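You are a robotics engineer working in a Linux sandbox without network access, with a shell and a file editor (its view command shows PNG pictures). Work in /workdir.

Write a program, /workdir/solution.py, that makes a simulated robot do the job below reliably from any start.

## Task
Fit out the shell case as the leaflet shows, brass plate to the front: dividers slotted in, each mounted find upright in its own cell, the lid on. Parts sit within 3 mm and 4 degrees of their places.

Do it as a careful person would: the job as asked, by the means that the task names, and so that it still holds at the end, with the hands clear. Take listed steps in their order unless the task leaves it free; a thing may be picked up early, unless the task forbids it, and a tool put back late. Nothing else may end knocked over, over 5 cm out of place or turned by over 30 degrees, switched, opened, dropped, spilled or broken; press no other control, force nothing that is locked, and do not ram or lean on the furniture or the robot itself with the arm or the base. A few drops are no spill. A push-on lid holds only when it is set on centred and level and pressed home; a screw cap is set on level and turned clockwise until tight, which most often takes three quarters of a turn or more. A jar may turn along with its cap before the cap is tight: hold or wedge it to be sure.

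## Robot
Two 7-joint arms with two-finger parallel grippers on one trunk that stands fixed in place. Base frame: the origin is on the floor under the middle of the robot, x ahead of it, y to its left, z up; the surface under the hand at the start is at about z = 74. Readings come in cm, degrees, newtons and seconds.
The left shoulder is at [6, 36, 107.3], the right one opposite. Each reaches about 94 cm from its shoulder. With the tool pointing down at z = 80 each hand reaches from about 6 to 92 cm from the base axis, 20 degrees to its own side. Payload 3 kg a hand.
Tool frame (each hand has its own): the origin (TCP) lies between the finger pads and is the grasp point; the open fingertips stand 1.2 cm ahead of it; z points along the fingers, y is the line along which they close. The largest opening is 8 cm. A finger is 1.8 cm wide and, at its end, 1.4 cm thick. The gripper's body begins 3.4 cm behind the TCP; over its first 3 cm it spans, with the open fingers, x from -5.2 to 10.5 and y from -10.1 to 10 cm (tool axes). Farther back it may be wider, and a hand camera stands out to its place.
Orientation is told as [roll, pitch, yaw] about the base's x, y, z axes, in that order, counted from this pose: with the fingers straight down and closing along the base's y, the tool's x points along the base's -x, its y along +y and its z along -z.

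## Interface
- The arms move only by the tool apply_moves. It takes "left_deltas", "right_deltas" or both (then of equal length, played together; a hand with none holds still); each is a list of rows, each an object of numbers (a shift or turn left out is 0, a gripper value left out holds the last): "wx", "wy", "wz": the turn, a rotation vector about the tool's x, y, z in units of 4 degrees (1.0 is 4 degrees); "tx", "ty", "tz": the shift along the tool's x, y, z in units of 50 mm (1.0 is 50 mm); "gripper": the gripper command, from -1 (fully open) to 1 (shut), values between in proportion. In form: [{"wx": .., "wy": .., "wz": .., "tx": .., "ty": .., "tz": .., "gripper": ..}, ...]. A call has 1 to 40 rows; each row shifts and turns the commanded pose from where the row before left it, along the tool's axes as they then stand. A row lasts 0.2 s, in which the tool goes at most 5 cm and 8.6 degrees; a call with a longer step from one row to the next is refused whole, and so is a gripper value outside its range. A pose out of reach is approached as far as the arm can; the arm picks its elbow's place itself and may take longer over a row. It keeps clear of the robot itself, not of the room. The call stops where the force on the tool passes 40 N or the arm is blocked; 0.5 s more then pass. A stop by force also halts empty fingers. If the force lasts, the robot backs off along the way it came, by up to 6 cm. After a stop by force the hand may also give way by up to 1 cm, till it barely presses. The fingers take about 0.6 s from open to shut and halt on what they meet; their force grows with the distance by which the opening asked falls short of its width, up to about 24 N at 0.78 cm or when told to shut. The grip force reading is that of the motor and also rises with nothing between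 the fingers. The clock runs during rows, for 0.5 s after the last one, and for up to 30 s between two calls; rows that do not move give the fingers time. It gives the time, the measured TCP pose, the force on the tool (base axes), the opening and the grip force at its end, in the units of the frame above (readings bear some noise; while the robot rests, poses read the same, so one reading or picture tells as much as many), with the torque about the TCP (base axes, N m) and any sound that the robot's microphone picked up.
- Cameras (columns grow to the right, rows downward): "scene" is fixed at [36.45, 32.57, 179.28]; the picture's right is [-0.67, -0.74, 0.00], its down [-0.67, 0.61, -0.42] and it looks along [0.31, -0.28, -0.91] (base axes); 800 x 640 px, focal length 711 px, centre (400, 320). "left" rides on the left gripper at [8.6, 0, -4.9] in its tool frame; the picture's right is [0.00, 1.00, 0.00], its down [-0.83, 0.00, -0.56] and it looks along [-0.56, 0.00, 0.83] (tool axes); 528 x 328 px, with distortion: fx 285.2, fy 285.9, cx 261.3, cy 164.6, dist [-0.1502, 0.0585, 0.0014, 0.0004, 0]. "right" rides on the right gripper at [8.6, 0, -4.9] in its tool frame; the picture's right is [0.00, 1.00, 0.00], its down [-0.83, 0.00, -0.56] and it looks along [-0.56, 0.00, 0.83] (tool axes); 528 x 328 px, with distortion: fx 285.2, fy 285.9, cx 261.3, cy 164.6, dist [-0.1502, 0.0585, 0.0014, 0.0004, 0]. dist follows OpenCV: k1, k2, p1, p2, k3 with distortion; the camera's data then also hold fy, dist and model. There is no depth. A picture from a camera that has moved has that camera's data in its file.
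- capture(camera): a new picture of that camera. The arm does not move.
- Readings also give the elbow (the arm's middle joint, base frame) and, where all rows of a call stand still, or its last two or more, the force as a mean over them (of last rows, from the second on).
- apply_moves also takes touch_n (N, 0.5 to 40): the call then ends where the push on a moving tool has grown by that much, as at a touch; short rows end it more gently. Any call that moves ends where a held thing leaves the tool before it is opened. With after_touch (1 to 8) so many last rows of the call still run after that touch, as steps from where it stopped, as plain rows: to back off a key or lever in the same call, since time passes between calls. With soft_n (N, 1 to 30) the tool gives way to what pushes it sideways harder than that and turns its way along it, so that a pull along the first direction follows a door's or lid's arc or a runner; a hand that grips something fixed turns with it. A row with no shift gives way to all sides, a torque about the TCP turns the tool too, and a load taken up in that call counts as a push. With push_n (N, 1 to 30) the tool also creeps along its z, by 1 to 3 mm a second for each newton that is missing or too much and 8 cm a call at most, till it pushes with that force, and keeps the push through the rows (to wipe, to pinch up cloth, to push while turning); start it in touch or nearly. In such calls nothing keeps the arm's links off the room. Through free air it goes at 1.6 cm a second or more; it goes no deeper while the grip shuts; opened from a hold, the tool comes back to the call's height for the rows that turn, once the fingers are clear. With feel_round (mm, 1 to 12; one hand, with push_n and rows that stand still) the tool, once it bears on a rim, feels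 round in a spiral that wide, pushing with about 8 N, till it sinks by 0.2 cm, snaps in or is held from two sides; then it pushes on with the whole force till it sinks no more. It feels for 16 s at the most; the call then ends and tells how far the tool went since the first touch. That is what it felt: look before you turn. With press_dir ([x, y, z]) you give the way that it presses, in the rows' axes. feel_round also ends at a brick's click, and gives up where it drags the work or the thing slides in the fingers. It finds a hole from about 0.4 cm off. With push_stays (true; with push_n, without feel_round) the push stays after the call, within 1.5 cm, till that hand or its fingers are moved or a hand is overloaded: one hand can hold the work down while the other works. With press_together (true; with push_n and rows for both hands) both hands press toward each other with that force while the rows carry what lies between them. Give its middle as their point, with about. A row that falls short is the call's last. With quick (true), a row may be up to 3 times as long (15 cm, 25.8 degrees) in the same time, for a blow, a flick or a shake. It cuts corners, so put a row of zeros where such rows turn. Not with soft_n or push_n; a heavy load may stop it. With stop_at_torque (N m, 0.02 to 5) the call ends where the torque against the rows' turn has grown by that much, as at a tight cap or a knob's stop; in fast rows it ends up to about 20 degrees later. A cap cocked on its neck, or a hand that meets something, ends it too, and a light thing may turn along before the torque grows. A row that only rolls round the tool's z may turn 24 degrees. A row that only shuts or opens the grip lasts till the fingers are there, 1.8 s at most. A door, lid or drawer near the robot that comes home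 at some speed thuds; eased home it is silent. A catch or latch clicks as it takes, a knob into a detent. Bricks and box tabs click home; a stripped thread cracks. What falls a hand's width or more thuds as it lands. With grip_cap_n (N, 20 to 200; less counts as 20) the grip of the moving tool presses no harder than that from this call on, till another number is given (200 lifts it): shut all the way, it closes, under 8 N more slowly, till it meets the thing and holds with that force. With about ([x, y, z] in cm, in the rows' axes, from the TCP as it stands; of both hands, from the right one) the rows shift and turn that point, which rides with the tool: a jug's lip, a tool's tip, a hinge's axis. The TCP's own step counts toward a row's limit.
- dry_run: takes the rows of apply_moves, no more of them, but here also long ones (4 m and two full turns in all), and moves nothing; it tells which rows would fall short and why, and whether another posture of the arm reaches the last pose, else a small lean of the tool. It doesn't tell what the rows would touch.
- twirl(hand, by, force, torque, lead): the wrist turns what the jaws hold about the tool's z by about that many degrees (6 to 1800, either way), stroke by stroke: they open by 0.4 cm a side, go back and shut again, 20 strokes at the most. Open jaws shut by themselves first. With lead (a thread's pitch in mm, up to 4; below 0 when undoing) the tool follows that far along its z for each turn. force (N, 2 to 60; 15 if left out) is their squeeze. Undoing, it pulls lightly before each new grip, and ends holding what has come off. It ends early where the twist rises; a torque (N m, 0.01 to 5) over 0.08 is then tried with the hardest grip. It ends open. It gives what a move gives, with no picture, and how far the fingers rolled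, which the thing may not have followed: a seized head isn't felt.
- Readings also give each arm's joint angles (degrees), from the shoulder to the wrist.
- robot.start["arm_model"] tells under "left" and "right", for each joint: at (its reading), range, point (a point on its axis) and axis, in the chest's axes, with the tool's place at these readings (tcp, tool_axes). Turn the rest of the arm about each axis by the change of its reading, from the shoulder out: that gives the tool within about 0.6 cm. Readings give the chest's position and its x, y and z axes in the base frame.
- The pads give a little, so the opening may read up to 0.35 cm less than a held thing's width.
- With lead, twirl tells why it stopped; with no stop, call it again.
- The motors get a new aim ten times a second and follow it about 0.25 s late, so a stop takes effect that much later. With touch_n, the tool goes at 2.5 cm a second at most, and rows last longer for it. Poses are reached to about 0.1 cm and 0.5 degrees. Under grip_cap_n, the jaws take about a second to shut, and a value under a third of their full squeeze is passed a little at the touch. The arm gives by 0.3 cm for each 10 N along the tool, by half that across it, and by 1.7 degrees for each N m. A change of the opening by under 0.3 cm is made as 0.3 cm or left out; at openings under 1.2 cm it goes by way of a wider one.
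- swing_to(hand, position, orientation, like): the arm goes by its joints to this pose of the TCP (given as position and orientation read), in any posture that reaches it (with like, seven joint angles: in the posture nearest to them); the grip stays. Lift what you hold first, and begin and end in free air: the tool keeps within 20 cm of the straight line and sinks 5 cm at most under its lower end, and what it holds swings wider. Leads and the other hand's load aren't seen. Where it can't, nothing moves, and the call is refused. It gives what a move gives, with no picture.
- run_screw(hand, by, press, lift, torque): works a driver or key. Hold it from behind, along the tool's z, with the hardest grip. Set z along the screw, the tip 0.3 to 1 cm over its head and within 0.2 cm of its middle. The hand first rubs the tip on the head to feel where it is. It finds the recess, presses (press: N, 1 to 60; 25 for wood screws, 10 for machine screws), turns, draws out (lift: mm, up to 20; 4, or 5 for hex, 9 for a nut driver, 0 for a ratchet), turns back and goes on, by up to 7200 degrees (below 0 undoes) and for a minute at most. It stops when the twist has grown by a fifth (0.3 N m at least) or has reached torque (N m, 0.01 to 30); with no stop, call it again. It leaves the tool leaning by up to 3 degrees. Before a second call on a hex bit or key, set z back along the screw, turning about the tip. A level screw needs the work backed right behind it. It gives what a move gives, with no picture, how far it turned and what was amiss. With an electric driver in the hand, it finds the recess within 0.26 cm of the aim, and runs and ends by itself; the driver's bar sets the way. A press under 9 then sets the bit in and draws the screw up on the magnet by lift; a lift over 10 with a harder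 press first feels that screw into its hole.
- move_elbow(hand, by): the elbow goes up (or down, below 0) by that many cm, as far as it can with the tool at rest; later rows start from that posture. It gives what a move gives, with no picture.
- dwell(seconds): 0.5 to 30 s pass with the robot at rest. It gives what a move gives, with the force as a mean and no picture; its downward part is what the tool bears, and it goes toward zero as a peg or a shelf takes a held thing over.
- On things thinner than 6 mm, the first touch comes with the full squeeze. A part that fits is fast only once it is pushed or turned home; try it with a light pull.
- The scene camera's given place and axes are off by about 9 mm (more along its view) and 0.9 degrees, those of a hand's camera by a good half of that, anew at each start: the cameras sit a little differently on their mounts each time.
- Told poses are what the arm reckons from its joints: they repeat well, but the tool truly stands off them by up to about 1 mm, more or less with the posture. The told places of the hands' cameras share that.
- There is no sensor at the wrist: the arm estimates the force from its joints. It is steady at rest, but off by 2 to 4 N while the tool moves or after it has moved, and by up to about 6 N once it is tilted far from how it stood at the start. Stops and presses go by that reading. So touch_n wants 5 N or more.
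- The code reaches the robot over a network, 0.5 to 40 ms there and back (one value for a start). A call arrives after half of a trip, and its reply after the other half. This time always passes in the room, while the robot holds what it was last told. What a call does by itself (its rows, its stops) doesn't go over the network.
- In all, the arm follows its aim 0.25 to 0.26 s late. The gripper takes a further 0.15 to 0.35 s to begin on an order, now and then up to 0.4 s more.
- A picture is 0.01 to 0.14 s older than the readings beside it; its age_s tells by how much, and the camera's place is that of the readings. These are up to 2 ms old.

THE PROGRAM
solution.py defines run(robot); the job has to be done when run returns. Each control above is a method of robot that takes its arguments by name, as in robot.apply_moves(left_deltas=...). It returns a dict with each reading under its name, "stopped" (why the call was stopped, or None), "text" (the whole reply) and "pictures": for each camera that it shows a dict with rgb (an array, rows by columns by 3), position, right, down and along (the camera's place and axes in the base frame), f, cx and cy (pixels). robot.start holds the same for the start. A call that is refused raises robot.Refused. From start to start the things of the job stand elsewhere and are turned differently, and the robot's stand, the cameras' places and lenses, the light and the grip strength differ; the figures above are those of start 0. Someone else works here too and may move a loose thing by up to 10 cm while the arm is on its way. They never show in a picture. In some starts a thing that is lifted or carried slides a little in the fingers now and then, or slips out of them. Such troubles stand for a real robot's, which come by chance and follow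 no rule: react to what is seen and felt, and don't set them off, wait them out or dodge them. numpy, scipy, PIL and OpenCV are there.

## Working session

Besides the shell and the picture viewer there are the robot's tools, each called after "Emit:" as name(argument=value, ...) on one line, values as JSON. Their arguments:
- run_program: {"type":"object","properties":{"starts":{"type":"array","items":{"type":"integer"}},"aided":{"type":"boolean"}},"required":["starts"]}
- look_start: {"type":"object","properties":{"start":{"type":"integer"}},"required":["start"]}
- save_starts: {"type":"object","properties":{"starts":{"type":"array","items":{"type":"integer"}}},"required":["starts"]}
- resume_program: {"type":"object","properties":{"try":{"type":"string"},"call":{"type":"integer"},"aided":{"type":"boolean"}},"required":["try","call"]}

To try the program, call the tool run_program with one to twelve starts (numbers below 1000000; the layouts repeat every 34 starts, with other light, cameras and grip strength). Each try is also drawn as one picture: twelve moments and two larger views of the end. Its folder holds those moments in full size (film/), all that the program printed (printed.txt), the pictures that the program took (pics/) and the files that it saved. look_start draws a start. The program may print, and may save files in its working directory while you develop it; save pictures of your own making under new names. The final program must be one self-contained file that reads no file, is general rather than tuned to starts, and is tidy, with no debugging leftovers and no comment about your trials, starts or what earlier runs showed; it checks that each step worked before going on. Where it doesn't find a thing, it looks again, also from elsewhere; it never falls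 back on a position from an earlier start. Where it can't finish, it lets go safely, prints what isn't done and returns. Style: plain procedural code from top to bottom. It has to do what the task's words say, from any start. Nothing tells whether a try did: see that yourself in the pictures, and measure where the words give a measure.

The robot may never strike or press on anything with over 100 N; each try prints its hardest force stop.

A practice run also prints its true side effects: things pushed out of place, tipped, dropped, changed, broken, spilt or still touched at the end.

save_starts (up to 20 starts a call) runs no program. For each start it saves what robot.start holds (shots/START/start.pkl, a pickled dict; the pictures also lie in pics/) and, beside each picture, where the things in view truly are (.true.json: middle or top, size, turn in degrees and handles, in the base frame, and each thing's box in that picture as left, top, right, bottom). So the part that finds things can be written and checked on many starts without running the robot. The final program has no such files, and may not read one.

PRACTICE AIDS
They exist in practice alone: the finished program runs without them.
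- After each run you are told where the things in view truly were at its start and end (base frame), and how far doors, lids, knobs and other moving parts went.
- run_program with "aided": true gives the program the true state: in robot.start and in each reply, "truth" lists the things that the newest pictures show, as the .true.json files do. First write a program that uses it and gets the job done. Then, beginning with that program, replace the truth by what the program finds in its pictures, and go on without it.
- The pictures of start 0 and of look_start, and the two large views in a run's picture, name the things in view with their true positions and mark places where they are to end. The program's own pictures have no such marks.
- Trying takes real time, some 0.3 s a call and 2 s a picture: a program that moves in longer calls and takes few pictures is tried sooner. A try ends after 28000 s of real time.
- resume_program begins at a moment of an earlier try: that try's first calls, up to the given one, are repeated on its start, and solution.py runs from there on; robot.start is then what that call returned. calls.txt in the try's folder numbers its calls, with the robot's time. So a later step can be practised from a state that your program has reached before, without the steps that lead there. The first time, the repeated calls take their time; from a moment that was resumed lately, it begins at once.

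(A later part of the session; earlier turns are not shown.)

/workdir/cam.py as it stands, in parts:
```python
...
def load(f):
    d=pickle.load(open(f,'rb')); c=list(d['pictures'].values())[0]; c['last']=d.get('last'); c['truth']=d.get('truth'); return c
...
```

```bash
cd /workdir && cat > t76.py <<'EOF'
import json, glob, re, numpy as np, cv2
from PIL import Image
from scipy import ndimage
truth = {}
for line in open("end066.txt"):
    if ":" not in line: continue
    s = int(line.split(":")[0])
    for m in re.finditer(r"mounted ([a-z ]+) middle \[([^\]]+)\], turned (-?[\d.]+)", line):
        truth[s, m[1]] = (np.array(eval(m[2])), float(m[3]))
def rect(f, c, yaw, z, half=2.3, g=0.02):
    j = json.load(open(f)); im = np.array(Image.open(f[:-5] + ".png").convert("RGB")).astype(np.float32)
    R = np.array([j["right"], j["down"], j["along"]]); p = np.array(j["position"])
    u = np.arange(-half, half, g); x, y = np.meshgrid(u, -u)
    a = np.radians(yaw)
    P = np.stack([c[0] + x*np.cos(a) - y*np.sin(a), c[1] + x*np.sin(a) + y*np.cos(a), 0*x + z], -1)
    L = (P - p) @ R.T; xn, yn = L[..., 0]/L[..., 2], L[..., 1]/L[..., 2]
    k1, k2, p1, p2, k3 = j["dist"]; r2 = xn**2 + yn**2; rad = 1 + k1*r2 + k2*r2**2
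    px = np.stack([(xn*rad + 2*p1*xn*yn + p2*(r2 + 2*xn**2))*j["f"] + j["cx"], (yn*rad + p1*(r2 + 2*yn**2) + 2*p2*xn*yn)*j["fy"] + j["cy"]], -1)
    return cv2.remap(im, px.astype(np.float32), None, cv2.INTER_CUBIC)
rows = []
for name in ("white sand dollar", "orange starfish"):
    tiles = []
    for s in range(157, 167):
        c, yaw = truth[s, name]
        fs = sorted(glob.glob(f"runs/066_start{s}/pics/*.json"), key=lambda f: int(f.split("/")[-1].split("_")[0]))
        best = None
        for f in fs:
            if "scene" in f: continue
            j = json.load(open(f)); p = np.array(j["position"])
            if np.linalg.norm((p - c)[:2]) < 1.2 and p[2] < 90: best = f
        if best is None: print("none", s, name); continue
        cc = c.copy()
        for _ in range(4):
            t = rect(best, cc, 0, 76.7)
            m = (t[..., 0] > 0.75*np.percentile(t[..., 0], 90))
            yy, xx = np.mgrid[:t.shape[0], :t.shape[1]]; m &= np.hypot(yy - 115, xx - 115) < 105
            m = ndimage.binary_fill_holes(m); lab, n = ndimage.label(m); m = lab == lab[115, 115]
            cy, cx = ndimage.center_of_mass(m)
            cc[0] += (cx - 115)*0.02; cc[1] -= (cy - 115)*0.02
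        tiles.append(rect(best, cc, yaw, 76.7))
        print(s, name, yaw, best.split("/")[-1])
    tiles = [t*190/np.percentile(t[..., 0], 85) for t in tiles]
    mean = np.mean(tiles, 0)
    sym = np.mean([cv2.warpAffine(mean, cv2.getRotationMatrix2D((115, 115), 72*k, 1), mean.shape[1::-1]) for k in range(5)], 0)
    tiles = (tiles + [0*mean]*10)[:10]
    rows += [np.hstack(tiles[:5] + [mean]), np.hstack(tiles[5:] + [128 + 3*(mean - sym)])]
Image.fromarray(np.clip(np.vstack(rows), 0, 255).astype(np.uint8)).save("v/sym.png")
EOF
python3 t76.py
```

```text
157 white sand dollar -21.0 817_right.json
158 white sand dollar 124.0 834_right.json
159 white sand dollar 125.0 717_right.json
160 white sand dollar -91.0 736_right.json
161 white sand dollar -89.0 777_left.json
162 white sand dollar 52.0 851_right.json
163 white sand dollar -171.0 961_right.json
164 white sand dollar -94.0 898_right.json
165 white sand dollar -91.0 844_right.json
166 white sand dollar -92.0 827_left.json
157 orange starfish -93.0 823_left.json
158 orange starfish -90.0 840_left.json
159 orange starfish -17.0 725_right.json
160 orange starfish -91.0 746_left.json
161 orange starfish -17.0 781_left.json
162 orange starfish -17.0 857_left.json
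163 orange starfish -98.0 967_left.json
164 orange starfish -164.0 904_left.json
165 orange starfish 52.0 852_right.json
166 orange starfish -92.0 832_left.json
```

View /workdir/v/sym.png

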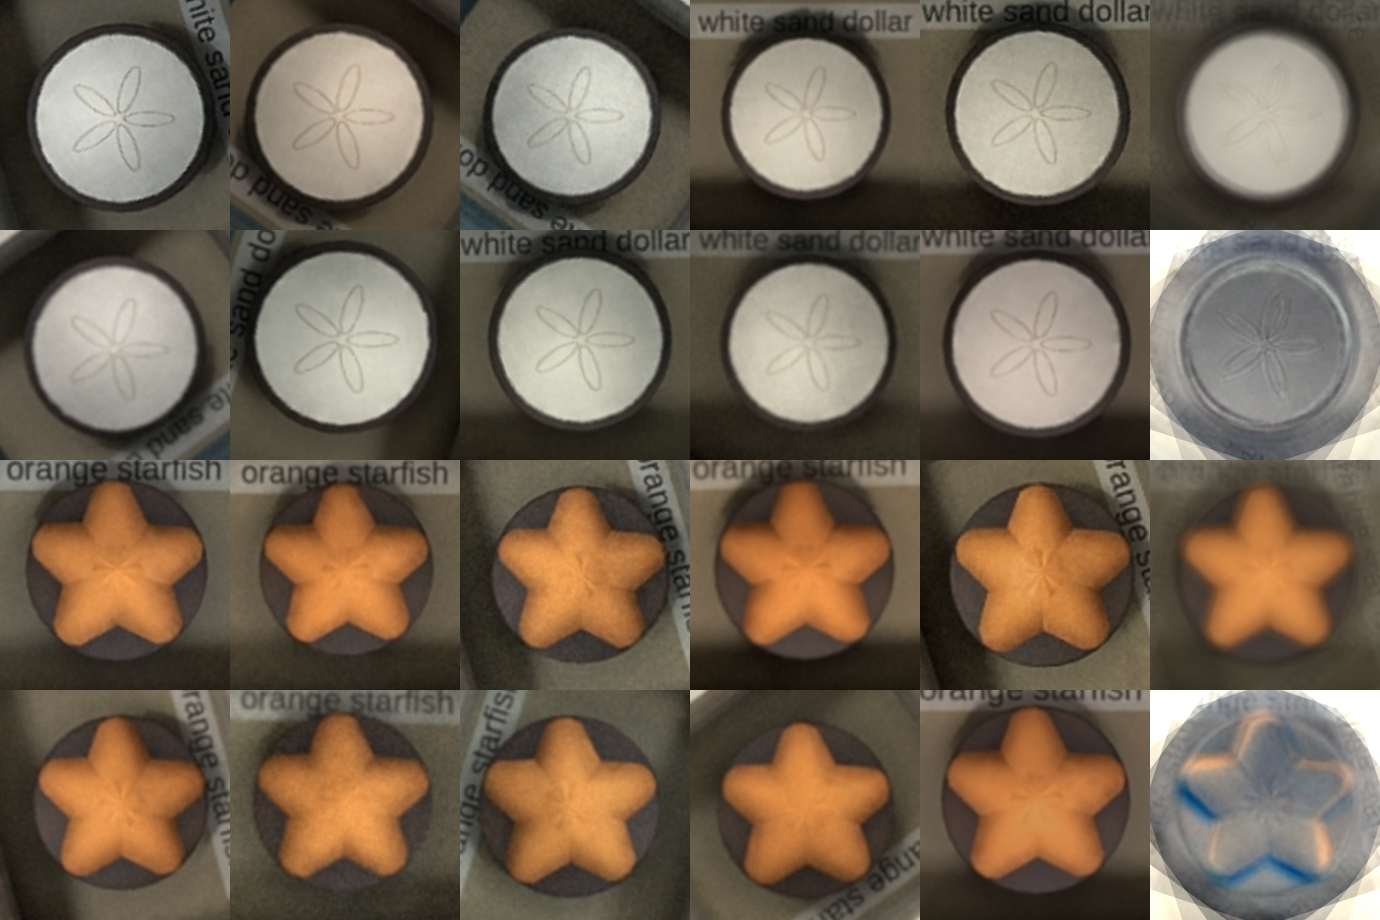

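```bash
cd /workdir && grep -n "^def " solution.py | sed -n 60,140p | cut -d'(' -f1 | tr '\n' ' '; echo; awk '/^def spot_loose_divider/,/^def spot_stray/' solution.py | head -120; cat t75.py; cat rp.py
```

```text
622:def empty_case_outline 630:def grid_outline 637:def lid_outline 644:def shut_case_outline 648:def board_outline 652:def divider_outline 656:def end_outline 668:def finger_outline 676:def mount_outline 685:def loose_mount_outline 693:def round_outline 701:def shell_corners 712:def beyond_rim 719:def shell_outline 727:def find_outline 739:def ring_colours 746:def shell_turn 770:def fit_find 783:def table_map 789:def is_teal 794:def brassiness 798:def pattern_scores 810:def evenly 814:def peaks 823:def frame_pattern 828:def spot_knob 838:def spot_frames 849:def spot_finds 883:def pixels_for 887:def greyness 891:def divider_patterns 900:def spot_dividers 921:def grey_view 932:def grey_votes 942:def grey_bars 959:def notch_contrast 973:def fit_grey_slab 980:def spot_loose_divider 995:def find_view 1007:def find_likeness 1025:def spot_stray_find 1054:def look_from 1062:def look_from_afar 1067:def look_from_above 1075:def table_places 1081:def seek 1091:def case_in 1103:def see_case 1107:def check_case 1118:def lid_resting 1129:def lid_in 1146:def slot_pose 1151:def divider_box 1156:def seated_dividers 1160:def balance 1166:def sight_fingers 1177:def even_out_mount 1194:def calibrate 1217:def match_arms 1227:def beside_case 1232:def note_finds 1239:def stock_in 1245:def by_holders 1257:def survey 1277:def hand_points 1285:def frame_boxes 1291:def holder_rows 1295:def standing_dividers 1301:def obstacles 1310:def grey_things 1315:def room_round 1330:def shove 1353:def slide_case 1370:def slide_board 1390:def half_turned 1394:def divider_hold 1399:def turn_into_slot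 1405:def sees_end 1410:def ways_into_slot 1426:def draw_board_near 1439:def locate_divider 
def spot_loose_divider(views, slot, point):
    """The pose of a divider that sits in a slot, or stands, lies or leans near a point, if the views show one."""
    kind = slot[0]
    seated, half = divider_box(kind, slot_pose(slot))
    greys = [grey_view(view, grey_things(), obstacles()) for view in views]
    fits = [fit_grey_slab(greys, half, nudged(bar, (0, roll, 0, 0, 0, 0)), (2, 12, 2, 1, 1, 1), (12, 8, 5, 3, 2))
            for bar in grey_bars(greys, kind, point) for roll in range(0, 180, 30)]
    score, seated = fit_grey_slab(greys, half, seated, (0.1, 0.3, 0.1, 0.05, 0.1, 0.05), (3, 2))
    if score > 1:
        fits = [fit for fit in fits if apart(fit[1], seated)[0] < 3] + [(score + 0.2, seated)]
    score, middle = max(fits, key=lambda fit: fit[0], default=(0, seated))
    poses = [nudged(middle, (0, flip, 0, 0, 0, 0)) @ pose_of(-UP * half[2]) for flip in (0, 180)]
    return max(poses, key=lambda pose: notch_contrast(views, kind, pose) + 4 * pose[2, 2]) if score > 0.8 else None


def find_view(view, name):
    """The view with how much each pixel looks like a mount, like a mount or this shell, and like this shell."""
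    colours, shell_tints = cv2.GaussianBlur(view["image"], (0, 0), 0.9), FIND_LOOKS[name][:3]
    red, green, blue = np.moveaxis(tints(colours), -1, 0)
    mount = np.min([(red - 1.7 * green + 0.7 * blue - 0.005) / 0.012, (red - green - 0.02) / 0.012,
                    (0.2 - red + blue) / 0.02, (green - blue + 0.02) / 0.02, (110 - colours.max(-1)) / 15], 0)
    shell = (0.035 + 0.3 * np.ptp(shell_tints) - np.linalg.norm(tints(colours) - shell_tints, axis=-1)) / 0.02
    likeness = np.clip(np.dstack([mount, np.maximum(mount, shell), np.minimum(-mount, shell)]), -1, 1)
    likeness[is_teal(colours)] = -0.2
    return dict(view, image=np.float32(likeness * open_pixels(view)[..., None]))


def find_likeness(views, name, middle):
    """How well the find views bear out a find with its mount's middle at this pose; about 0.7 where they do."""
    turns = np.exp(2.4j * np.arange(96))
    radii = MOUNT_RADIUS * np.sqrt(np.linspace(0.005, 0.995, 96))
    covered = beyond_rim(name, np.outer(radii, turns)) < 0
    outward = np.c_[turns.real, turns.imag, np.zeros(96)]
    level, face = radii[:, None] * outward, MOUNT_HEIGHT / 2
    surfaces = [(level - face * UP, -UP, 0),
                (MOUNT_RADIUS * outward + np.outer(np.linspace(-face, face, 96), UP), 1.25 * outward, 0),
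                (level + np.outer(face + covered.mean(1) * (0.9 - radii / 3), UP), UP,
                 1 * covered.any(1) + (covered.mean(1) > 0.6))]
    total = 0.0
    for view, (points, normals, channel) in product(views, surfaces):
        facing = (unit(carried(inverse(middle), view["pose"][:3, 3]) - points) * normals).sum(-1)
        total += np.mean(np.maximum(facing, 0) * top_view(view, carried(middle, points)[None])[0][0, np.arange(96), channel])
    return total / len(views)


def spot_stray_find(views, name, point, others):
from rp import *
setup('runs/066_start163')
world['case']=flat_pose((64.8,4.7,TABLE)); world['taken']={'long':2,'short':2}; world['slotted']=SLOTS[:3]
views=[pv(i) for i in (54,55,56)]
world['lid']=lid_in(views[1],world['lid']); world['case']=case_in(views[1],world['case'])
world['boards']['left'][0,3]-=1.7;world['boards']['right'][0,3]-=3.2
pose=spot_loose_divider(views,SLOTS[3],slot_pose(SLOTS[3])[:3,3]+(0,0,0.8))
print(ps(inverse(slot_pose(SLOTS[3]))@pose),sits_in_slot(SLOTS[3],pose))
half=divider_box('short',pose)
ims=[overlay(v,[(half[0],lambda eye:slab_outline(eye,half[1]))],2.5)[100:750,250:1100] for v in views]+[overlay(grey_view(views[0],grey_things(),obstacles()),[],2.5)[100:750,250:1100]]
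tile(ims,2)
"""offline replay of a clean run's pictures: setup(dir) calibrates; pv(i) gives a view"""
from dv import *
import json,os
G=calibrate.__globals__
S={}
def pv(i,gap=8.0):
    f=S['F'][i]; p=json.load(open(f[:-4]+'.json')); p['rgb']=cv2.imread(f)[:,:,::-1]; cam=f.split('_')[-1][:-4]
    if cam=='scene': v=view_of(p,cam)
    else:
        C=pose_of(p['position'],Rotation.from_matrix(np.array([p['right'],p['down'],p['along']]).T).as_matrix())
        ax=np.array([(0,1,0),(-CAMERA_AXIS[2],0,CAMERA_AXIS[0]),CAMERA_AXIS]).T
        tool=world['skew'][cam]@C@inverse(pose_of(CAMERA_PLACE,Rotation.from_matrix(ax).as_matrix()))@world['offset'][cam]
        v=view_of(p,cam,tool,gap)
    v['n']=i; return v
def setup(d):
    F=sorted(glob.glob(d+'/pics/*.png'),key=lambda f:int(os.path.basename(f).split('_')[0]))
    S['F']=[f for f in F if not os.path.basename(f).startswith('000')]; S['i']=0
    C=("left","right","scene")
    world.update(holding=None,boards={},stock={},finds={},taken={k:0 for k in DIVIDER_LENGTH},loose={k:[] for k in DIVIDER_LENGTH},slotted=[],placed=[],shut=False,
      mount={c:np.zeros(6) for c in C},gains={c:np.ones(3,np.float32) for c in C},skew={c:np.eye(4) for c in C},offset={h:np.eye(4) for h in SIDE},aim={h:np.eye(4) for h in SIDE})
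    def nxt(*a,**k): S['i']+=1; return pv(S['i']-1)
    G['look']=G['look_from_afar']=nxt; G['park']=lambda h:None
    look_round()
```

```bash
cd /workdir && sed -n 620,1080p solution.py
```

```text
def empty_case_outline(eye):
    """The case with the labels on its floor."""
    labels = [straight_edge(np.array([row * CELL_PITCH[0] + LABEL_AHEAD, column * CELL_PITCH[1], CASE_FLOOR])
                            + outward * LABEL_HALF[k], along, LABEL_HALF[1 - k] - 0.25, outward, LESS_BLUE, 0.7)
              for k, outward, along in walls() for row in (-1, 0, 1) for column in (-1, 0, 1)]
    return np.vstack([case_outline(eye), inside_case(np.vstack(labels), eye)])


def grid_outline(eye):
    """The edges of the tops of the four dividers in the case."""
    return np.vstack([straight_edge(outward * (CELL_PITCH[k] + side * DIVIDER_THICK) / 2 + UP * (CASE_FLOOR + DIVIDER_HEIGHT),
                                    along, CASE_INSIDE[1 - k] - 1, side * outward, DARKER)
                      for k, outward, along in walls() for side in (-1, 1)])


def lid_outline(eye, bottom=LID_LIP, top=LID_TOP):
    inside = np.array(CASE_HALF) - LID_FRAME
    inner = [straight_edge(outward * inside[k] + UP * top, along, inside[1 - k] - 0.5, -outward,
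                           LESS_TEAL if eye @ outward > inside[k] else DARKER) for k, outward, along in walls()]
    return np.vstack([box_outline(eye, CASE_HALF, bottom, top, LESS_TEAL), *inner])


def shut_case_outline(eye):
    return lid_outline(eye, 0, CASE_HEIGHT - LID_LIP + LID_TOP)


def board_outline(eye):
    return box_outline(eye, BOARD_HALF, 0, BOARD_THICK, WARMER, 0.8)


def divider_outline(kind):
    return lambda eye: box_outline(eye, (DIVIDER_THICK / 2, DIVIDER_LENGTH[kind] / 2), 0, DIVIDER_HEIGHT, WARMER, 0.3)


def end_outline(kind, colour):
    """The silhouette of a divider toward its -y end, as seen from above that end."""
    across, along, _ = np.eye(3)
    end, half = -DIVIDER_LENGTH[kind] / 2, DIVIDER_THICK / 2

    def outline(eye):
        sides = [straight_edge((side * half, end + 3, 0 if side * eye[0] > half else DIVIDER_HEIGHT),
                               along, 2.8, side * across, LESS_BLUE, 0.12) for side in (-1, 1)]
        return np.vstack([straight_edge((0, end, 0), across, 0.12, -along, colour, 0.015), *sides])
    return outline


def finger_outline(eye):
    """The ends and backs of the open fingers' dark pads, in tool axes."""
    _, along, ahead = np.eye(3)
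    return np.vstack([edges for side in (-1, 1) for edges in (
        straight_edge((FINGER_HALF, side * (MAX_GAP / 2 + PAD_THICK), 0.2), ahead, 0.55, side * along, BRIGHTER, 0.1),
        straight_edge((FINGER_HALF, side * (MAX_GAP / 2 + 0.55), PAD_END), along, 0.3, ahead, BRIGHTER, 0.06))])


def mount_outline(eye):
    """The silhouette of a find's dark mount."""
    angles = np.radians(np.arange(0, 360, 7.5))
    outward = np.stack([np.cos(angles), np.sin(angles), 0 * angles], 1)
    facing = outward @ eye - MOUNT_RADIUS
    rim = (MOUNT_RADIUS - 0.02) * outward + np.where(facing > 0, 0, MOUNT_HEIGHT)[:, None] * UP
    return edge(rim, np.cross(UP, outward), outward, BRIGHTER)


def loose_mount_outline(eye):
    """The silhouette of a mount round the origin, from whichever side it is seen."""
    outward = mount_outline(UP)[:, 6:9]
    face = -np.sign((outward @ eye - MOUNT_RADIUS) * eye[2])
    rim = (MOUNT_RADIUS - 0.02) * outward + np.outer(face, UP) * MOUNT_HEIGHT / 2
    return edge(rim, np.cross(UP, outward), outward, LESS_BROWN)


def round_outline(name):
    """What shows of a find however it is turned: its mount, or the scallop that hides the mount."""
    if "scallop" not in name:
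        return mount_outline
    outward = unit(mount_outline(UP)[:, :3] * (1, 1, 0))
    return lambda eye: edge(1.8 * outward + RIM_HEIGHT * UP, np.cross(UP, outward), outward, GREENER)


def shell_corners(name):
    """The corners of a shell's rim, anticlockwise."""
    kind = name.split()[-1]
    corners = np.array(SHELL_RIM[kind if kind in HINGE else name])
    if kind in HINGE:
        corners = np.vstack([corners[:-1], corners[:0:-1] * (1, -1)])
    if name in FIVEFOLD:
        corners = np.vstack([corners @ turned(UP * 72 * k)[:2, :2].T for k in range(5)])
    return np.c_[corners, np.full(len(corners), RIM_HEIGHT)]


def beyond_rim(name, places):
    """How far places, given as x + iy, lie outside a shell's rim, counted from its middle."""
    corners = shell_corners(name) @ (1, 1j, 0)
    rim = np.linspace(corners, np.roll(corners, -1), 8, endpoint=False).ravel()
    return np.abs(places) - np.interp(np.angle(places), np.angle(rim), np.abs(rim), period=2 * np.pi)


def shell_outline(name):
    corners = shell_corners(name)
    colour = GREENER if "scallop" in name else DARKER
    rim = [straight_edge((a + b) / 2, unit(b - a), 0.35 * np.linalg.norm(b - a), np.cross(unit(b - a), UP), colour, 0.1)
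           for a, b in zip(corners, np.roll(corners, -1, 0))]
    return lambda eye: np.vstack(rim)


def find_outline(name):
    """A find as seen from above: the shell's rim, and the mount where it shows beyond that."""
    corners, rim = shell_corners(name)[:, :2].astype(np.float32), shell_outline(name)

    def outline(eye):
        mount = mount_outline(eye)
        level = sighted_at(mount[:, :3], eye, RIM_HEIGHT)
        inside = [cv2.pointPolygonTest(corners, (x, y), True) for x, y, _ in level.tolist()]
        return np.vstack([rim(eye), mount[np.array(inside) < -0.12]])
    return outline


def ring_colours(view, pose, height, radii):
    """The colours on rings round a find's middle at every half degree, and their places as x + iy."""
    places = np.outer(radii, np.exp(1j * np.radians(np.arange(0, 360, 0.5))))
    points = np.stack([places.real, places.imag, np.full(places.shape, height)], -1)
    return top_view(view, carried(pose, points))[0], places


def shell_turn(view, name, pose):
    """By about how much a find is turned against the given pose, from a view from above."""
    kind = name.split()[-1]
    if kind in HINGE:
        radii = np.arange(0.5, 1.35, 0.025)
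        colours, places = ring_colours(view, pose, 1.7, radii)
        shade = ndimage.gaussian_filter(np.log(colours.sum(-1) + 1), (1, 3), mode=("nearest", "wrap"))
        slope = np.gradient(shade, radii, axis=0) + 1j * np.gradient(shade, np.radians(0.5), axis=1) / radii[:, None]
        seen = -slope ** 2 / (np.abs(slope) ** 2 + np.median(np.abs(slope)) ** 2)
        ribs = (places - HINGE[kind]) / places
        expected = (ribs / np.abs(ribs)) ** 2 * (np.abs(places - HINGE[kind]) > 0.7)
    elif name == "white sand dollar":
        colours, places = ring_colours(view, pose, 1.8, np.arange(0.4, 1.0, 0.025))
        seen = ndimage.grey_closing(colours.sum(-1), (1, 31), mode="wrap") - colours.sum(-1)
        expected = np.cos(5 * (np.angle(places) - np.radians(PETAL_ANGLE)))
    else:
        colours, places = ring_colours(view, pose, RIM_HEIGHT, np.arange(0.3, 1.8, 0.025))
        low, high = np.percentile(colours.max(-1), (12, 88))
        seen = np.clip(4 * (colours.max(-1) - low) / (high - low) - 0.8, 0, 1)
        expected = beyond_rim(name, places) < 0
    match = np.fft.ifft(np.fft.fft(seen) * np.fft.fft(expected).conj()).real.sum(0)
    return wrapped(0.5 * match.argmax(), 72 if name in FIVEFOLD else 360)


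def fit_find(view, name, pose, outline):
    """A find's pose from a view from above, and the share of its outline that was matched."""
    for widths in ((5, 3), (3, 2, 1.5)):
        pose = nudged(pose, (0, 0, shell_turn(view, name, pose), 0, 0, 0))
        pose, share, _ = fit_outline([view], pose, outline, (0, 0, 4 * ("dollar" not in name), 1, 1, 0.05), widths)
    return pose, share


# ---------------------------------------------------------------- searching the table

WORK_MIDDLE, WORK_HALF = (70.0, 0.0), (30.0, 66.0)


def table_map(view, height, grain):
    """The work area at this height as seen from above: points, colours, and what is in sight."""
    points = plane_points(flat_pose((*WORK_MIDDLE, height)), WORK_HALF, grain)
    return (points, *top_view(view, points))


def is_teal(colours):
    red, green, blue = np.moveaxis(tints(colours), -1, 0)
    return (blue - red > 0.05) & (green - red > 0.05) & (np.abs(blue - green) < 0.09)


def brassiness(colours):
    return np.exp(-((tints(colours) - BRASS) ** 2).sum(-1) / 0.035 ** 2)


def pattern_scores(values, grain, half, patterns, yaws):
    """For each point of a map, how well it matches all patterns of (x, y) at best, and at which yaw."""
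    local = plane_points(np.eye(4), (half, half), grain)
    best, best_yaw = np.full(values.shape, -np.inf), np.zeros(values.shape)
    for yaw in yaws:
        x, y, _ = np.moveaxis(local @ turned(UP * yaw), -1, 0)
        score = np.min([cv2.filter2D(values.astype(np.float32), -1, pattern.astype(np.float32),
                                     borderType=cv2.BORDER_CONSTANT) for pattern in patterns(x, y)], 0)
        best_yaw[score > best], best = yaw, np.maximum(score, best)
    return best, best_yaw


def evenly(mask):
    return mask / mask.sum()


def peaks(scores, points, least, spacing, count):
    """Indices of the highest scores that lie apart from each other."""
    scores, found = scores.copy(), []
    while len(found) < count and scores.max() > least:
        found.append(np.unravel_index(scores.argmax(), scores.shape))
        scores[np.linalg.norm(points - points[found[-1]], axis=-1) < spacing] = -np.inf
    return found


def frame_pattern(x, y):
    beyond = np.maximum(np.abs(x) - CASE_HALF[0], np.abs(y) - CASE_HALF[1])
    return [evenly((beyond < 0.2) & (beyond > -1.8)) - evenly((beyond < -4) | ((beyond > 1.5) & (beyond < 2.5)))]


def spot_knob(view, lid, within):
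    """The lid's pose moved level to where the view shows its knob, and how much like brass that looks."""
    knob = flat_pose(carried(lid, UP * (KNOB_TOP - 0.7)))
    points = plane_points(knob, (within + 2, within + 2), 0.15)
    colours, seen = top_view(view, points)
    scores = ndimage.gaussian_filter(brassiness(colours) * seen, 0.4 / 0.15)
    scores[beyond_edge(knob, (within, within), points) > 0] = -1
    return shifted(lid, points.reshape(-1, 3)[scores.argmax()] - knob[:3, 3]), scores.max()


def spot_frames(view):
    """Rough poses, but for quarter turns, of the teal frames in a view: "case", and "lid" with its knob."""
    points, colours, seen = table_map(view, TABLE + 2.3, 0.4)
    scores, yaws = pattern_scores(is_teal(colours) & seen, 0.4, 19, frame_pattern, range(-90, 90, 3))
    frames = {}
    for index in peaks(scores, points, 0.45, 15, 2):
        pose = flat_pose((*points[index][:2], TABLE), wrapped(yaws[index], 90))
        frames.setdefault("lid" if spot_knob(view, at_height(pose, TABLE + BOARD_THICK), 4)[1] > 0.4 else "case", pose)
    return frames


def spot_finds(view):
    """Rough poses of the finds that a view shows, by name."""
    points, colours, seen = table_map(view, TABLE + 2.2, 0.2)
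    plain = seen & ~is_teal(colours)
    if plain.sum() < 100:
        return {}
    value = colours.max(-1)
    level = np.percentile(value[plain], 60)
    dark = np.clip((0.57 - value / level) / 0.15, 0, 1) * plain
    radius = np.linalg.norm(plane_points(np.eye(4), (3.2, 3.2), 0.2), axis=-1)

    def mean(values, inner, outer):
        return cv2.filter2D(values.astype(np.float32), -1, evenly((radius >= inner) & (radius < outer)))

    shell = mean(colours * (1.02 - dark)[..., None], 0, 1) / mean(1.02 - dark, 0, 1)[..., None]
    looks = np.dstack([tints(shell), shell.max(-1) / level, mean(dark, 1.1, 2.1), mean(dark, 2.6, 3.1)])
    misses = [(looks - FIND_LOOKS[name]) / LOOKS_SPREAD / (1.7 if "glass" in name else 1) for name in FINDS]
    likeness = np.dstack([-np.minimum(miss ** 2, LOOKS_MOST).sum(-1) for miss in misses])
    likeness[mean(seen, 0, 1.7) < 0.95] = -99
    likeness[likeness < likeness.max(-1, keepdims=True) - 3] = -99
    found = {}
    for name, scores in zip(FINDS, np.moveaxis(likeness, -1, 0)):
        for index in peaks(scores, points, -13, 3, 3):
            pose = flat_pose((*points[index][:2], TABLE + BOARD_THICK))
            width = pixels_for(view, pose, 1.2)
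            pose, share, _ = fit_outline([view], pose, round_outline(name), (0, 0, 0, 1, 1, 0),
                                         (width, width / 2, width / 4 + 2), slack=width / (3 if "scallop" in name else 6))
            score = scores[np.linalg.norm((points - pose[:3, 3])[..., :2], axis=-1) < 0.35].max(initial=-99)
            if share + score / 50 > 0.55:
                found[name] = pose
                break
    return found


def pixels_for(view, pose, length):
    return length * view["focal"][0] / np.linalg.norm(pose[:3, 3] - view["pose"][:3, 3])


def greyness(colours, warmest):
    return np.clip((warmest - warmth(colours)) / 0.04, 0, 1) * (warmth(colours) > 0)


def divider_patterns(kind):
    def patterns(x, y):
        beyond = np.abs(y) - DIVIDER_LENGTH[kind] / 2
        line, ends = (np.abs(x) < 0.35) & (beyond < 0), (np.abs(x) < 0.35) & (np.abs(beyond - 1.2) < 0.9)
        return [evenly(line) - 0.7 * evenly((beyond < 0) & (np.abs(x - side) < 0.3)) - 0.3 * evenly(ends)
                for side in (-2.4, 2.4)]
    return patterns


def spot_dividers(view, kind, hand):
    """Poses of the dividers of a kind that stand upright on a hand's side of the case, the nearest first."""
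    points, colours, seen = table_map(view, TABLE + 2.4, 0.25)
    grey = np.where(seen, greyness(colours, 0.125) - 0.5, 0)
    matches = {each: pattern_scores(grey, 0.25, 14, divider_patterns(each), np.arange(-90, 90, 2.0))
               for each in DIVIDER_LENGTH}
    scores, yaws = matches[kind]
    best = np.max([match[0] for match in matches.values()], 0)
    tried, found = [], []
    for index in peaks(best, points, 0.75, 3.5, 14):
        pose = flat_pose((*points[index][:2], TABLE + BOARD_THICK), yaws[index])
        if any(abs((inverse(other) @ pose)[0, 3]) < 2.5 and apart(other, pose)[0] < 15 for other in tried):
            continue
        tried.append(pose)
        width = pixels_for(view, pose, 1.2)
        pose, share, _ = fit_outline([view], pose, divider_outline(kind), (0, 0, 2, 1, 1, 0), (width, width / 2, 3, 2), slack=2.2)
        if scores[index] == best[index] and share > 0.65 and SIDE[hand] * (pose - world["case"])[1, 3] > CASE_HALF[1]:
            found.append(pose)
    return sorted(found, key=lambda pose: pose[0, 3])


def grey_view(view, grey_boxes, screens):
    """The view bright where it shows a divider's grey, and blind to the boxes round other grey things."""
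    red, green, blue = np.moveaxis(tints(cv2.GaussianBlur(view["image"], (0, 0), 0.7)), -1, 0)
    grey = np.min([(0.1 - red + blue) / 0.02, (red - blue) / 0.02, (0.028 - green + (red + blue) / 2) / 0.008], 0)
    mask = open_pixels(view).copy()
    for pose, half in grey_boxes:
        pixels = project(view, carried(pose, np.array(list(product((-1, 1), repeat=3))) * np.add(half, 0.12)))
        cv2.fillConvexPoly(mask, cv2.convexHull(pixels.round().astype(np.int32)), 0)
    return dict(view, image=np.dstack([50 + 50 * np.clip(grey, -1, 1)] * 3), open=mask, screens=screens)


def grey_votes(views, points):
    """For a grid of points, how many of the grey views show grey there and how many something else."""
    votes = np.zeros((2, *points.shape[:2]))
    for view in views:
        colours, seen = top_view(view, points)
        seen &= ~hidden(points.reshape(-1, 3), view["pose"][:3, 3], view["screens"]).reshape(seen.shape)
        votes += seen * np.array([colours[..., 0] / 100, 1 - colours[..., 0] / 100])
    return votes


def grey_bars(views, kind, point):
    """Rough poses of the middles of grey bars, as long as a divider, that the grey views show near a point."""
    ground, heights = plane_points(flat_pose((*point[:2], TABLE)), (21, 21), 0.3), np.arange(0.2, 8, 0.4)
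    votes = np.array([grey_votes(views, ground + UP * height) for height in heights])
    grey = np.clip(votes[:, 0] / 2 - 2 * votes[:, 1], 0, 1.5)
    scores, yaws = pattern_scores(np.minimum(grey.max(0), 1) ** 2, 0.3, 13.5, divider_patterns(kind), np.arange(-90, 90, 2.0))
    bars = []
    for index in peaks(scores, ground, 0.25, 3, 3):
        pose = flat_pose(ground[index], yaws[index])
        across, along, _ = np.moveaxis(carried(inverse(pose), ground), -1, 0)
        level, *cell = np.nonzero((grey > 0.7) & (np.abs(across) < 1.5) & (np.abs(along) < DIVIDER_LENGTH[kind] / 2))
        if len(level) > 50:
            slope, height = np.polyfit(along[tuple(cell)], heights[level], 1)
            bars.append(nudged(pose, (np.degrees(np.arctan(slope)), 0, 0, np.median(across[tuple(cell)]), 0, height)))
    return bars


def notch_contrast(views, kind, pose):
    """How much the places where a divider has its notches differ from its face beside them."""
    aside, height = NOTCHES[kind]
    contrast = 0.0
    for view, side in product(views, (-1, 1)):
        eye = unit(carried(inverse(pose), view["pose"][:3, 3]))
        face = pose @ pose_of((np.sign(eye[0]) * DIVIDER_THICK / 2, side * aside, height),
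                              turned((90, 0, 0)) @ turned((0, 90, 0)))
        colours, seen = top_view(view, plane_points(face, (1.2, 0.3), 0.1))
        line = np.log(colours + 4).mean(0)
        contrast += seen.all() * abs(eye[0]) * np.linalg.norm(line - np.median(line, 0), axis=1)[8:-8].max()
    return contrast


def fit_grey_slab(greys, half, guess, spread, widths):
    """Fits a box to the grey views; gives how well it then explains them, and the pose of its middle."""
    middle, share, _ = fit_outline(greys, guess, lambda eye: slab_outline(eye, half), spread, widths)
    grey, other = grey_votes(greys, plane_points(nudged(middle, (0, 90, 0, 0, 0, 0)), half[:0:-1] - 0.2, 0.2)).mean((1, 2))
    return share * min(grey, 1) + (grey - 3 * other) / 3, middle


def spot_loose_divider(views, slot, point):
    """The pose of a divider that sits in a slot, or stands, lies or leans near a point, if the views show one."""
    kind = slot[0]
    seated, half = divider_box(kind, slot_pose(slot))
    greys = [grey_view(view, grey_things(), obstacles()) for view in views]
    fits = [fit_grey_slab(greys, half, nudged(bar, (0, roll, 0, 0, 0, 0)), (2, 12, 2, 1, 1, 1), (12, 8, 5, 3, 2))
            for bar in grey_bars(greys, kind, point) for roll in range(0, 180, 30)]
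    score, seated = fit_grey_slab(greys, half, seated, (0.1, 0.3, 0.1, 0.05, 0.1, 0.05), (3, 2))
    if score > 1:
        fits = [fit for fit in fits if apart(fit[1], seated)[0] < 3] + [(score + 0.2, seated)]
    score, middle = max(fits, key=lambda fit: fit[0], default=(0, seated))
    poses = [nudged(middle, (0, flip, 0, 0, 0, 0)) @ pose_of(-UP * half[2]) for flip in (0, 180)]
    return max(poses, key=lambda pose: notch_contrast(views, kind, pose) + 4 * pose[2, 2]) if score > 0.8 else None


def find_view(view, name):
    """The view with how much each pixel looks like a mount, like a mount or this shell, and like this shell."""
    colours, shell_tints = cv2.GaussianBlur(view["image"], (0, 0), 0.9), FIND_LOOKS[name][:3]
    red, green, blue = np.moveaxis(tints(colours), -1, 0)
    mount = np.min([(red - 1.7 * green + 0.7 * blue - 0.005) / 0.012, (red - green - 0.02) / 0.012,
                    (0.2 - red + blue) / 0.02, (green - blue + 0.02) / 0.02, (110 - colours.max(-1)) / 15], 0)
    shell = (0.035 + 0.3 * np.ptp(shell_tints) - np.linalg.norm(tints(colours) - shell_tints, axis=-1)) / 0.02
    likeness = np.clip(np.dstack([mount, np.maximum(mount, shell), np.minimum(-mount, shell)]), -1, 1)
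    likeness[is_teal(colours)] = -0.2
    return dict(view, image=np.float32(likeness * open_pixels(view)[..., None]))


def find_likeness(views, name, middle):
    """How well the find views bear out a find with its mount's middle at this pose; about 0.7 where they do."""
    turns = np.exp(2.4j * np.arange(96))
    radii = MOUNT_RADIUS * np.sqrt(np.linspace(0.005, 0.995, 96))
    covered = beyond_rim(name, np.outer(radii, turns)) < 0
    outward = np.c_[turns.real, turns.imag, np.zeros(96)]
    level, face = radii[:, None] * outward, MOUNT_HEIGHT / 2
    surfaces = [(level - face * UP, -UP, 0),
                (MOUNT_RADIUS * outward + np.outer(np.linspace(-face, face, 96), UP), 1.25 * outward, 0),
                (level + np.outer(face + covered.mean(1) * (0.9 - radii / 3), UP), UP,
                 1 * covered.any(1) + (covered.mean(1) > 0.6))]
    total = 0.0
    for view, (points, normals, channel) in product(views, surfaces):
        facing = (unit(carried(inverse(middle), view["pose"][:3, 3]) - points) * normals).sum(-1)
        total += np.mean(np.maximum(facing, 0) * top_view(view, carried(middle, points)[None])[0][0, np.arange(96), channel])
    return total / len(views)


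def spot_stray_find(views, name, point, others):
    """How surely the views show a find near a point, however it rests, and the pose of its mount's middle.

    The first view is from above; others are the places of the other finds.
    """
    finds = [find_view(view, name) for view in views]
    points = np.vstack([plane_points(flat_pose((*point[:2], TABLE + height)), (15, 15), 0.4)
                        for height in np.arange(0.7, 6.5, 0.4)])
    scores = np.zeros(points.shape[:2])
    for view in finds:
        near, round_about = (cv2.blur(np.maximum(view["image"], 0), (size, size)) for size in (37, 85))
        scores += np.sqrt(top_view(dict(view, image=(near - round_about).max(-1).clip(0)), points)[0]) / len(views)
    for other in others:
        scores[np.linalg.norm(points - other, axis=-1) < 2] = 0
    upright = [carried(resting(pose), UP * MOUNT_HEIGHT / 2) for each, pose in spot_finds(views[0]).items() if each == name]
    places, fits = upright + [points[index] for index in peaks(scores, points, 0.2, 3, 7)], []
    for place, (tilt, yaw) in product(places, [(0, 0), *product((35, 75), range(0, 360, 60))]):
        guess = flat_pose(place, yaw) @ pose_of(turn=turned((tilt, 0, 0)))
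        middle, share, _ = fit_outline(views, guess, loose_mount_outline, (10, 10, 0, 1, 1, 1), (14, 8, 5, 3, 2))
        if all(np.linalg.norm(middle[:3, 3] - other) > 1.2 for other in others):
            shell_seen = any(np.linalg.norm((middle[:3, 3] - each)[:2]) < 1 for each in upright)
            fits += [(share + find_likeness(finds, name, each) + 0.3 * shell_seen * max(each[2, 2], 0), each)
                     for each in (middle, nudged(middle, (180, 0, 0, 0, 0, 0)))]
    score, middle = max(fits, key=lambda fit: fit[0], default=(0, None))
    return score, middle


# ---------------------------------------------------------------- looking for things

def look_from(hand, pose):
    """A view from a pose, with empty fingers opened out of its way."""
    travel(hand, pose)
    if world["holding"] != hand and reading(hand, "finger_gap") < MAX_GAP - 0.3:
        set_gap(hand, MAX_GAP)
    return look(hand)


def look_from_afar(hand, point, distance, yaw=0.0, lean=12.0):
    """A view of a point, from as far over it as the arm reaches."""
    return look_from(hand, within_reach(hand, looking_at(point, distance, yaw, lean), 1.5))


def look_from_above(hand, point):
    """A close view straight down on a point."""
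    poses = [tool_pose((*point[:2], TABLE + 15), yaw, 22) @ pose_of(-CAMERA_PLACE) for yaw in range(-180, 180, 15)]
    yaw = tool_angles(hand, world["aim"][hand])[1]
    return look_from(hand, min(poses, key=lambda pose: abs(tool_angles(hand, pose)[1] - yaw)
                               + 1000 * max(0, 2 - spare_reach(hand, pose))))


def table_places(point):
    """Places from which all of the work area is seen, the nearest to a point first."""
    return sorted((np.array([x, y, TABLE]) for x in (60, 80) for y in (-48, -24, -1, 24, 48)),
                  key=lambda place: np.linalg.norm(place - point))
```

```bash
cd /workdir && cat dv.py; cat src/dbg.py; ls runs/065_start147 | head; grep -h -i -E "loose|slot" runs/065_start147/printed.txt | head -20
```

```text
import pickle,glob,sys,cv2,numpy as np
def ps(T):
    t, y = tilt_and_yaw(T)
    return "[%.2f %.2f %.2f | y %.2f t %.2f %.2f]" % (*T[:3, 3], y, t[0], t[1])
def lib():
    g={"ps":ps}
    for f in sorted(glob.glob('/workdir/src/[a-z]_*.py')): exec(compile(open(f).read(),f,'exec'),g)
    return g
globals().update({k:v for k,v in lib().items() if not k.startswith('__')})
np.set_printoptions(precision=2, suppress=True, linewidth=160)
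def rundir(r): return glob.glob('/workdir/runs/%03d_*'%r)[0] if isinstance(r,int) else r
def getv(r,n):
    d=pickle.load(open('%s/v%03d.pkl'%(rundir(r),n),'rb'))
    world.clear(); world.update(offset={c:np.eye(4) for c in ("left","right")},skew={c:np.eye(4) for c in ("left","right","scene")}); world.update(d["world"])
    v=view_of(d['picture'],d['camera'],d['tool'],d['gap']); v['time']=d['time']; return v
def bgr(v): return np.clip(v['image'],0,255).astype(np.uint8)[:,:,::-1].copy()
def ps(T):
    t, y = tilt_and_yaw(T)
    return "[%.2f %.2f %.2f | y %.2f t %.2f %.2f]" % (*T[:3, 3], y, t[0], t[1])
def overlay(v,items,scale=2):
    im=cv2.resize(bgr(v),None,fx=scale,fy=scale,interpolation=cv2.INTER_CUBIC)
    for pose,outline in items:
        s=find_edges(v,pose,outline,2)
        if not len(s['found']): continue
        u=project(v,carried(pose,s['points'])); m=np.abs(((u-s['pixels'])*s['normals']).sum(1))
        for p,ok in zip(u,s['found']&(m<1.2)):
            cv2.circle(im,tuple(np.round(((p+.5)*scale-.5)*8).astype(int).tolist()),10,(0,255,0) if ok else (0,0,255),-1,cv2.LINE_AA,3)
    return im
def tile(ims,cols,out='/workdir/v/a.png',labels=None):
    h=max(i.shape[0] for i in ims); w=max(i.shape[1] for i in ims)
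    ims=[cv2.copyMakeBorder(i,0,h-i.shape[0],0,w-i.shape[1],0) for i in ims]
    for i,l in zip(ims,labels or []): cv2.putText(i,str(l),(4,16),0,0.55,(0,255,255),2)
    while len(ims)%cols: ims.append(np.zeros_like(ims[0]))
    cv2.imwrite(out,np.vstack([np.hstack(ims[i:i+cols]) for i in range(0,len(ims),cols)]))
if __name__=='__main__':
    r=sys.argv[1]; r=int(r) if r.isdigit() else r; sc=float(sys.argv[2]); ns=[int(a) for a in sys.argv[4:]]
    tile([cv2.resize(bgr(getv(r,n)),None,fx=sc,fy=sc,interpolation=cv2.INTER_CUBIC if sc>1 else cv2.INTER_AREA) for n in ns],int(sys.argv[3]),labels=ns)


# ---- development shim
import pickle as _pk, base64 as _b64, zlib as _zl
_n = [0]; _calls = [0]
class _Counter:
    def __init__(self, robot): self._r = robot
    def __getattr__(self, k):
        f = getattr(self._r, k)
        if not callable(f) or isinstance(f, type): return f
        def g(*a, **kw):
            _calls[0] += 1
            return f(*a, **kw)
        return g
def _keep(): return {k: x for k, x in world.items() if k not in ("robot", "reply")}
def look(camera):
    r = world["robot"].capture(camera=camera)
    picture = r["pictures"][camera]
    v = view_of(picture, camera) if camera == "scene" else view_of(picture, camera, tool_now(camera), reading(camera, "finger_gap"))
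    _n[0] += 1
    v["n"] = _n[0]
    world["truth"] = r.get("truth")
    _pk.dump(dict(picture=picture, camera=camera, tool=v["tool"], gap=v["gap"], world=_keep(), time=world["reply"]["time"], call=_calls[0]), open("v%03d.pkl" % _n[0], "wb"))
    return v
def mark(tag):
    print("MARK", tag, "call", _calls[0], "t=%.0f" % world["reply"]["time"])
    _pk.dump(dict(world=_keep(), call=_calls[0]), open("m_%s.pkl" % tag.replace(" ", "_"), "wb"))
np.set_printoptions(precision=2, suppress=True, linewidth=160)
def ps(T):
    t, y = tilt_and_yaw(T)
    return "[%.2f %.2f %.2f | y %.2f t %.2f %.2f]" % (*T[:3, 3], y, t[0], t[1])
def st(h, tag=""):
    print("  ", tag, h, "t=%.0f" % world["reply"]["time"], ps(tool_now(h) @ pose_of((0, 0, 0), TOOL_DOWN)), "F", reading(h, "wrist_force"), "gap", reading(h, "finger_gap"), reading(h, "grasp_force"), (world["reply"]["stopped"] or "")[:60], [v for k, v in world["reply"].items() if "sound" in k or "heard" in k] or "")
def truths(name, src=None):
    return [t for t in (src or world.get("truth") or []) if name in t["name"]]
def pt(name):
    for t in truths(name): print("      T", t["name"], t["centre"], wrapped(t["yaw"] + 90), t["tilt"])
def begin(robot, state=None):
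    world.update(robot=_Counter(robot), reply=robot.start, mount={c: np.zeros(6) for c in ("left", "right", "scene")}, gains={c: np.ones(3, np.float32) for c in ("left", "right", "scene")}, skew={c: np.eye(4) for c in ("left", "right", "scene")},
                 offset={h: np.eye(4) for h in SIDE}, boards={}, finds={}, holding=None, shut=False, stock={"long":"left","short":"right"}, lid=flat_pose((0,0,0)), placed=[], slotted=[], taken={"long":0,"short":0}, loose={"long":[],"short":[]}, drawn={"case": 0, "left": 0, "right": 0}, tag="")
    world["aim"] = {h: tool_now(h) for h in SIDE}
    if state:
        d = _pk.loads(_zl.decompress(_b64.b64decode(state))); world.update(d["world"]); _calls[0] = d["call"]
_send = send
def send(hand, rows, **options):
    stopped = _send(hand, rows, **options)
    r = world["reply"]
    snd = [str(v) for k, v in r.items() if ("sound" in k or "heard" in k) and v]
    snd += [l[:120] for l in r["text"].splitlines() if any(w in l.lower() for w in ("thud", "sound", "microph", "heard"))]
    if (stopped and "changed by as much" not in stopped) or snd:
        print("EVENT call", _calls[0], "t=%.0f" % r["time"], hand, ps(tool_now(hand) @ pose_of((0, 0, 0), TOOL_DOWN)), "gap", reading(hand, "finger_gap"), (stopped or "")[:150], snd)
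    return stopped
_run = run
_slips = [0]
def dbg_slip(hand):
    at = tool_now(hand)[:3, 3]
    world["robot"].dwell(seconds=1); v = look("scene")
    T = sorted(world.get("truth") or [], key=lambda t: np.hypot(*(np.array(t["centre"]) - at)[:2]))
    T = [t for t in T if "board" not in t["name"] and "shell case" not in t["name"]]
    _slips[0] += 1
    print("EVENT slip", _slips[0], "view", v["n"], at, "; ".join("%s %s y%d t%d" % (t["name"].replace("mounted ", ""), t["centre"], wrapped(t["yaw"] + 90), t["tilt"]) for t in T[:2]))
    mark("slip%d" % _slips[0])
_inject = dict(rng=None, left=0, at=None, held=0.0, p=0.0, span=(0, 20))
_send2 = send
def send(hand, rows, **options):
    """practice only: lets the held part go at a random moment"""
    J = _inject
    if J["rng"] is None or world["holding"] != hand or "gripper" in rows[0]:
        if world["holding"] is None: J["at"] = None
        return _send2(hand, rows, **options)
    if J["at"] is None:
        J["at"] = J["rng"].integers(*J["span"]) if J["left"] > 0 and J["rng"].random() < J["p"] else 10 ** 6
    if J["at"] >= len(rows):
        J["at"] -= len(rows)
        return _send2(hand, rows, **options)
    k = J["at"]; J["left"] -= 1; J["at"] = None
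    gap = reading(hand, "finger_gap") + 0.45
    rows = [dict(r) for r in rows[:k + 4]]
    rows[k]["gripper"] = float(1 - 2 * gap / MAX_GAP)
    world["reply"] = world["robot"].apply_moves(**{f"{hand}_deltas": rows + [{"tx": 0.0}] * 4})
    world["reply"] = world["robot"].apply_moves(**{f"{hand}_deltas": [{"gripper": float(1 - 2 * world["empty gap"] / MAX_GAP)}] * 3})
    print("EVENT injected", hand, ps(tool_now(hand) @ pose_of((0, 0, 0), TOOL_DOWN)), "gap", reading(hand, "finger_gap"))
    if reading(hand, "finger_gap") > world["empty gap"] + 0.15: J["at"] = 10 ** 6
    return "injected"
_send3 = send
_elb = {"left": 52, "right": 52}
def send(hand, rows, **options):
    s = _send3(hand, rows, **options)
    e = SIDE[hand] * reading(hand, "elbow")[1]
    if e > _elb[hand] + 2:
        _elb[hand] = e; print("EVENT elbow", hand, reading(hand, "elbow"), reading(hand, "joint angles"), reading(hand, "position"))
    return s
calls.txt
film
film.png
m_checked.pkl
m_drawn.pkl
m_end.pkl
m_looked.pkl
m_placed.pkl
m_shut.pkl
m_slotted.pkl
   slot 1.60 best 1.93
   slot 1.61 best 1.90
   slot 1.23 best 1.24
   slot 1.21 best 1.32
MARK slotted call 362 t=630
```

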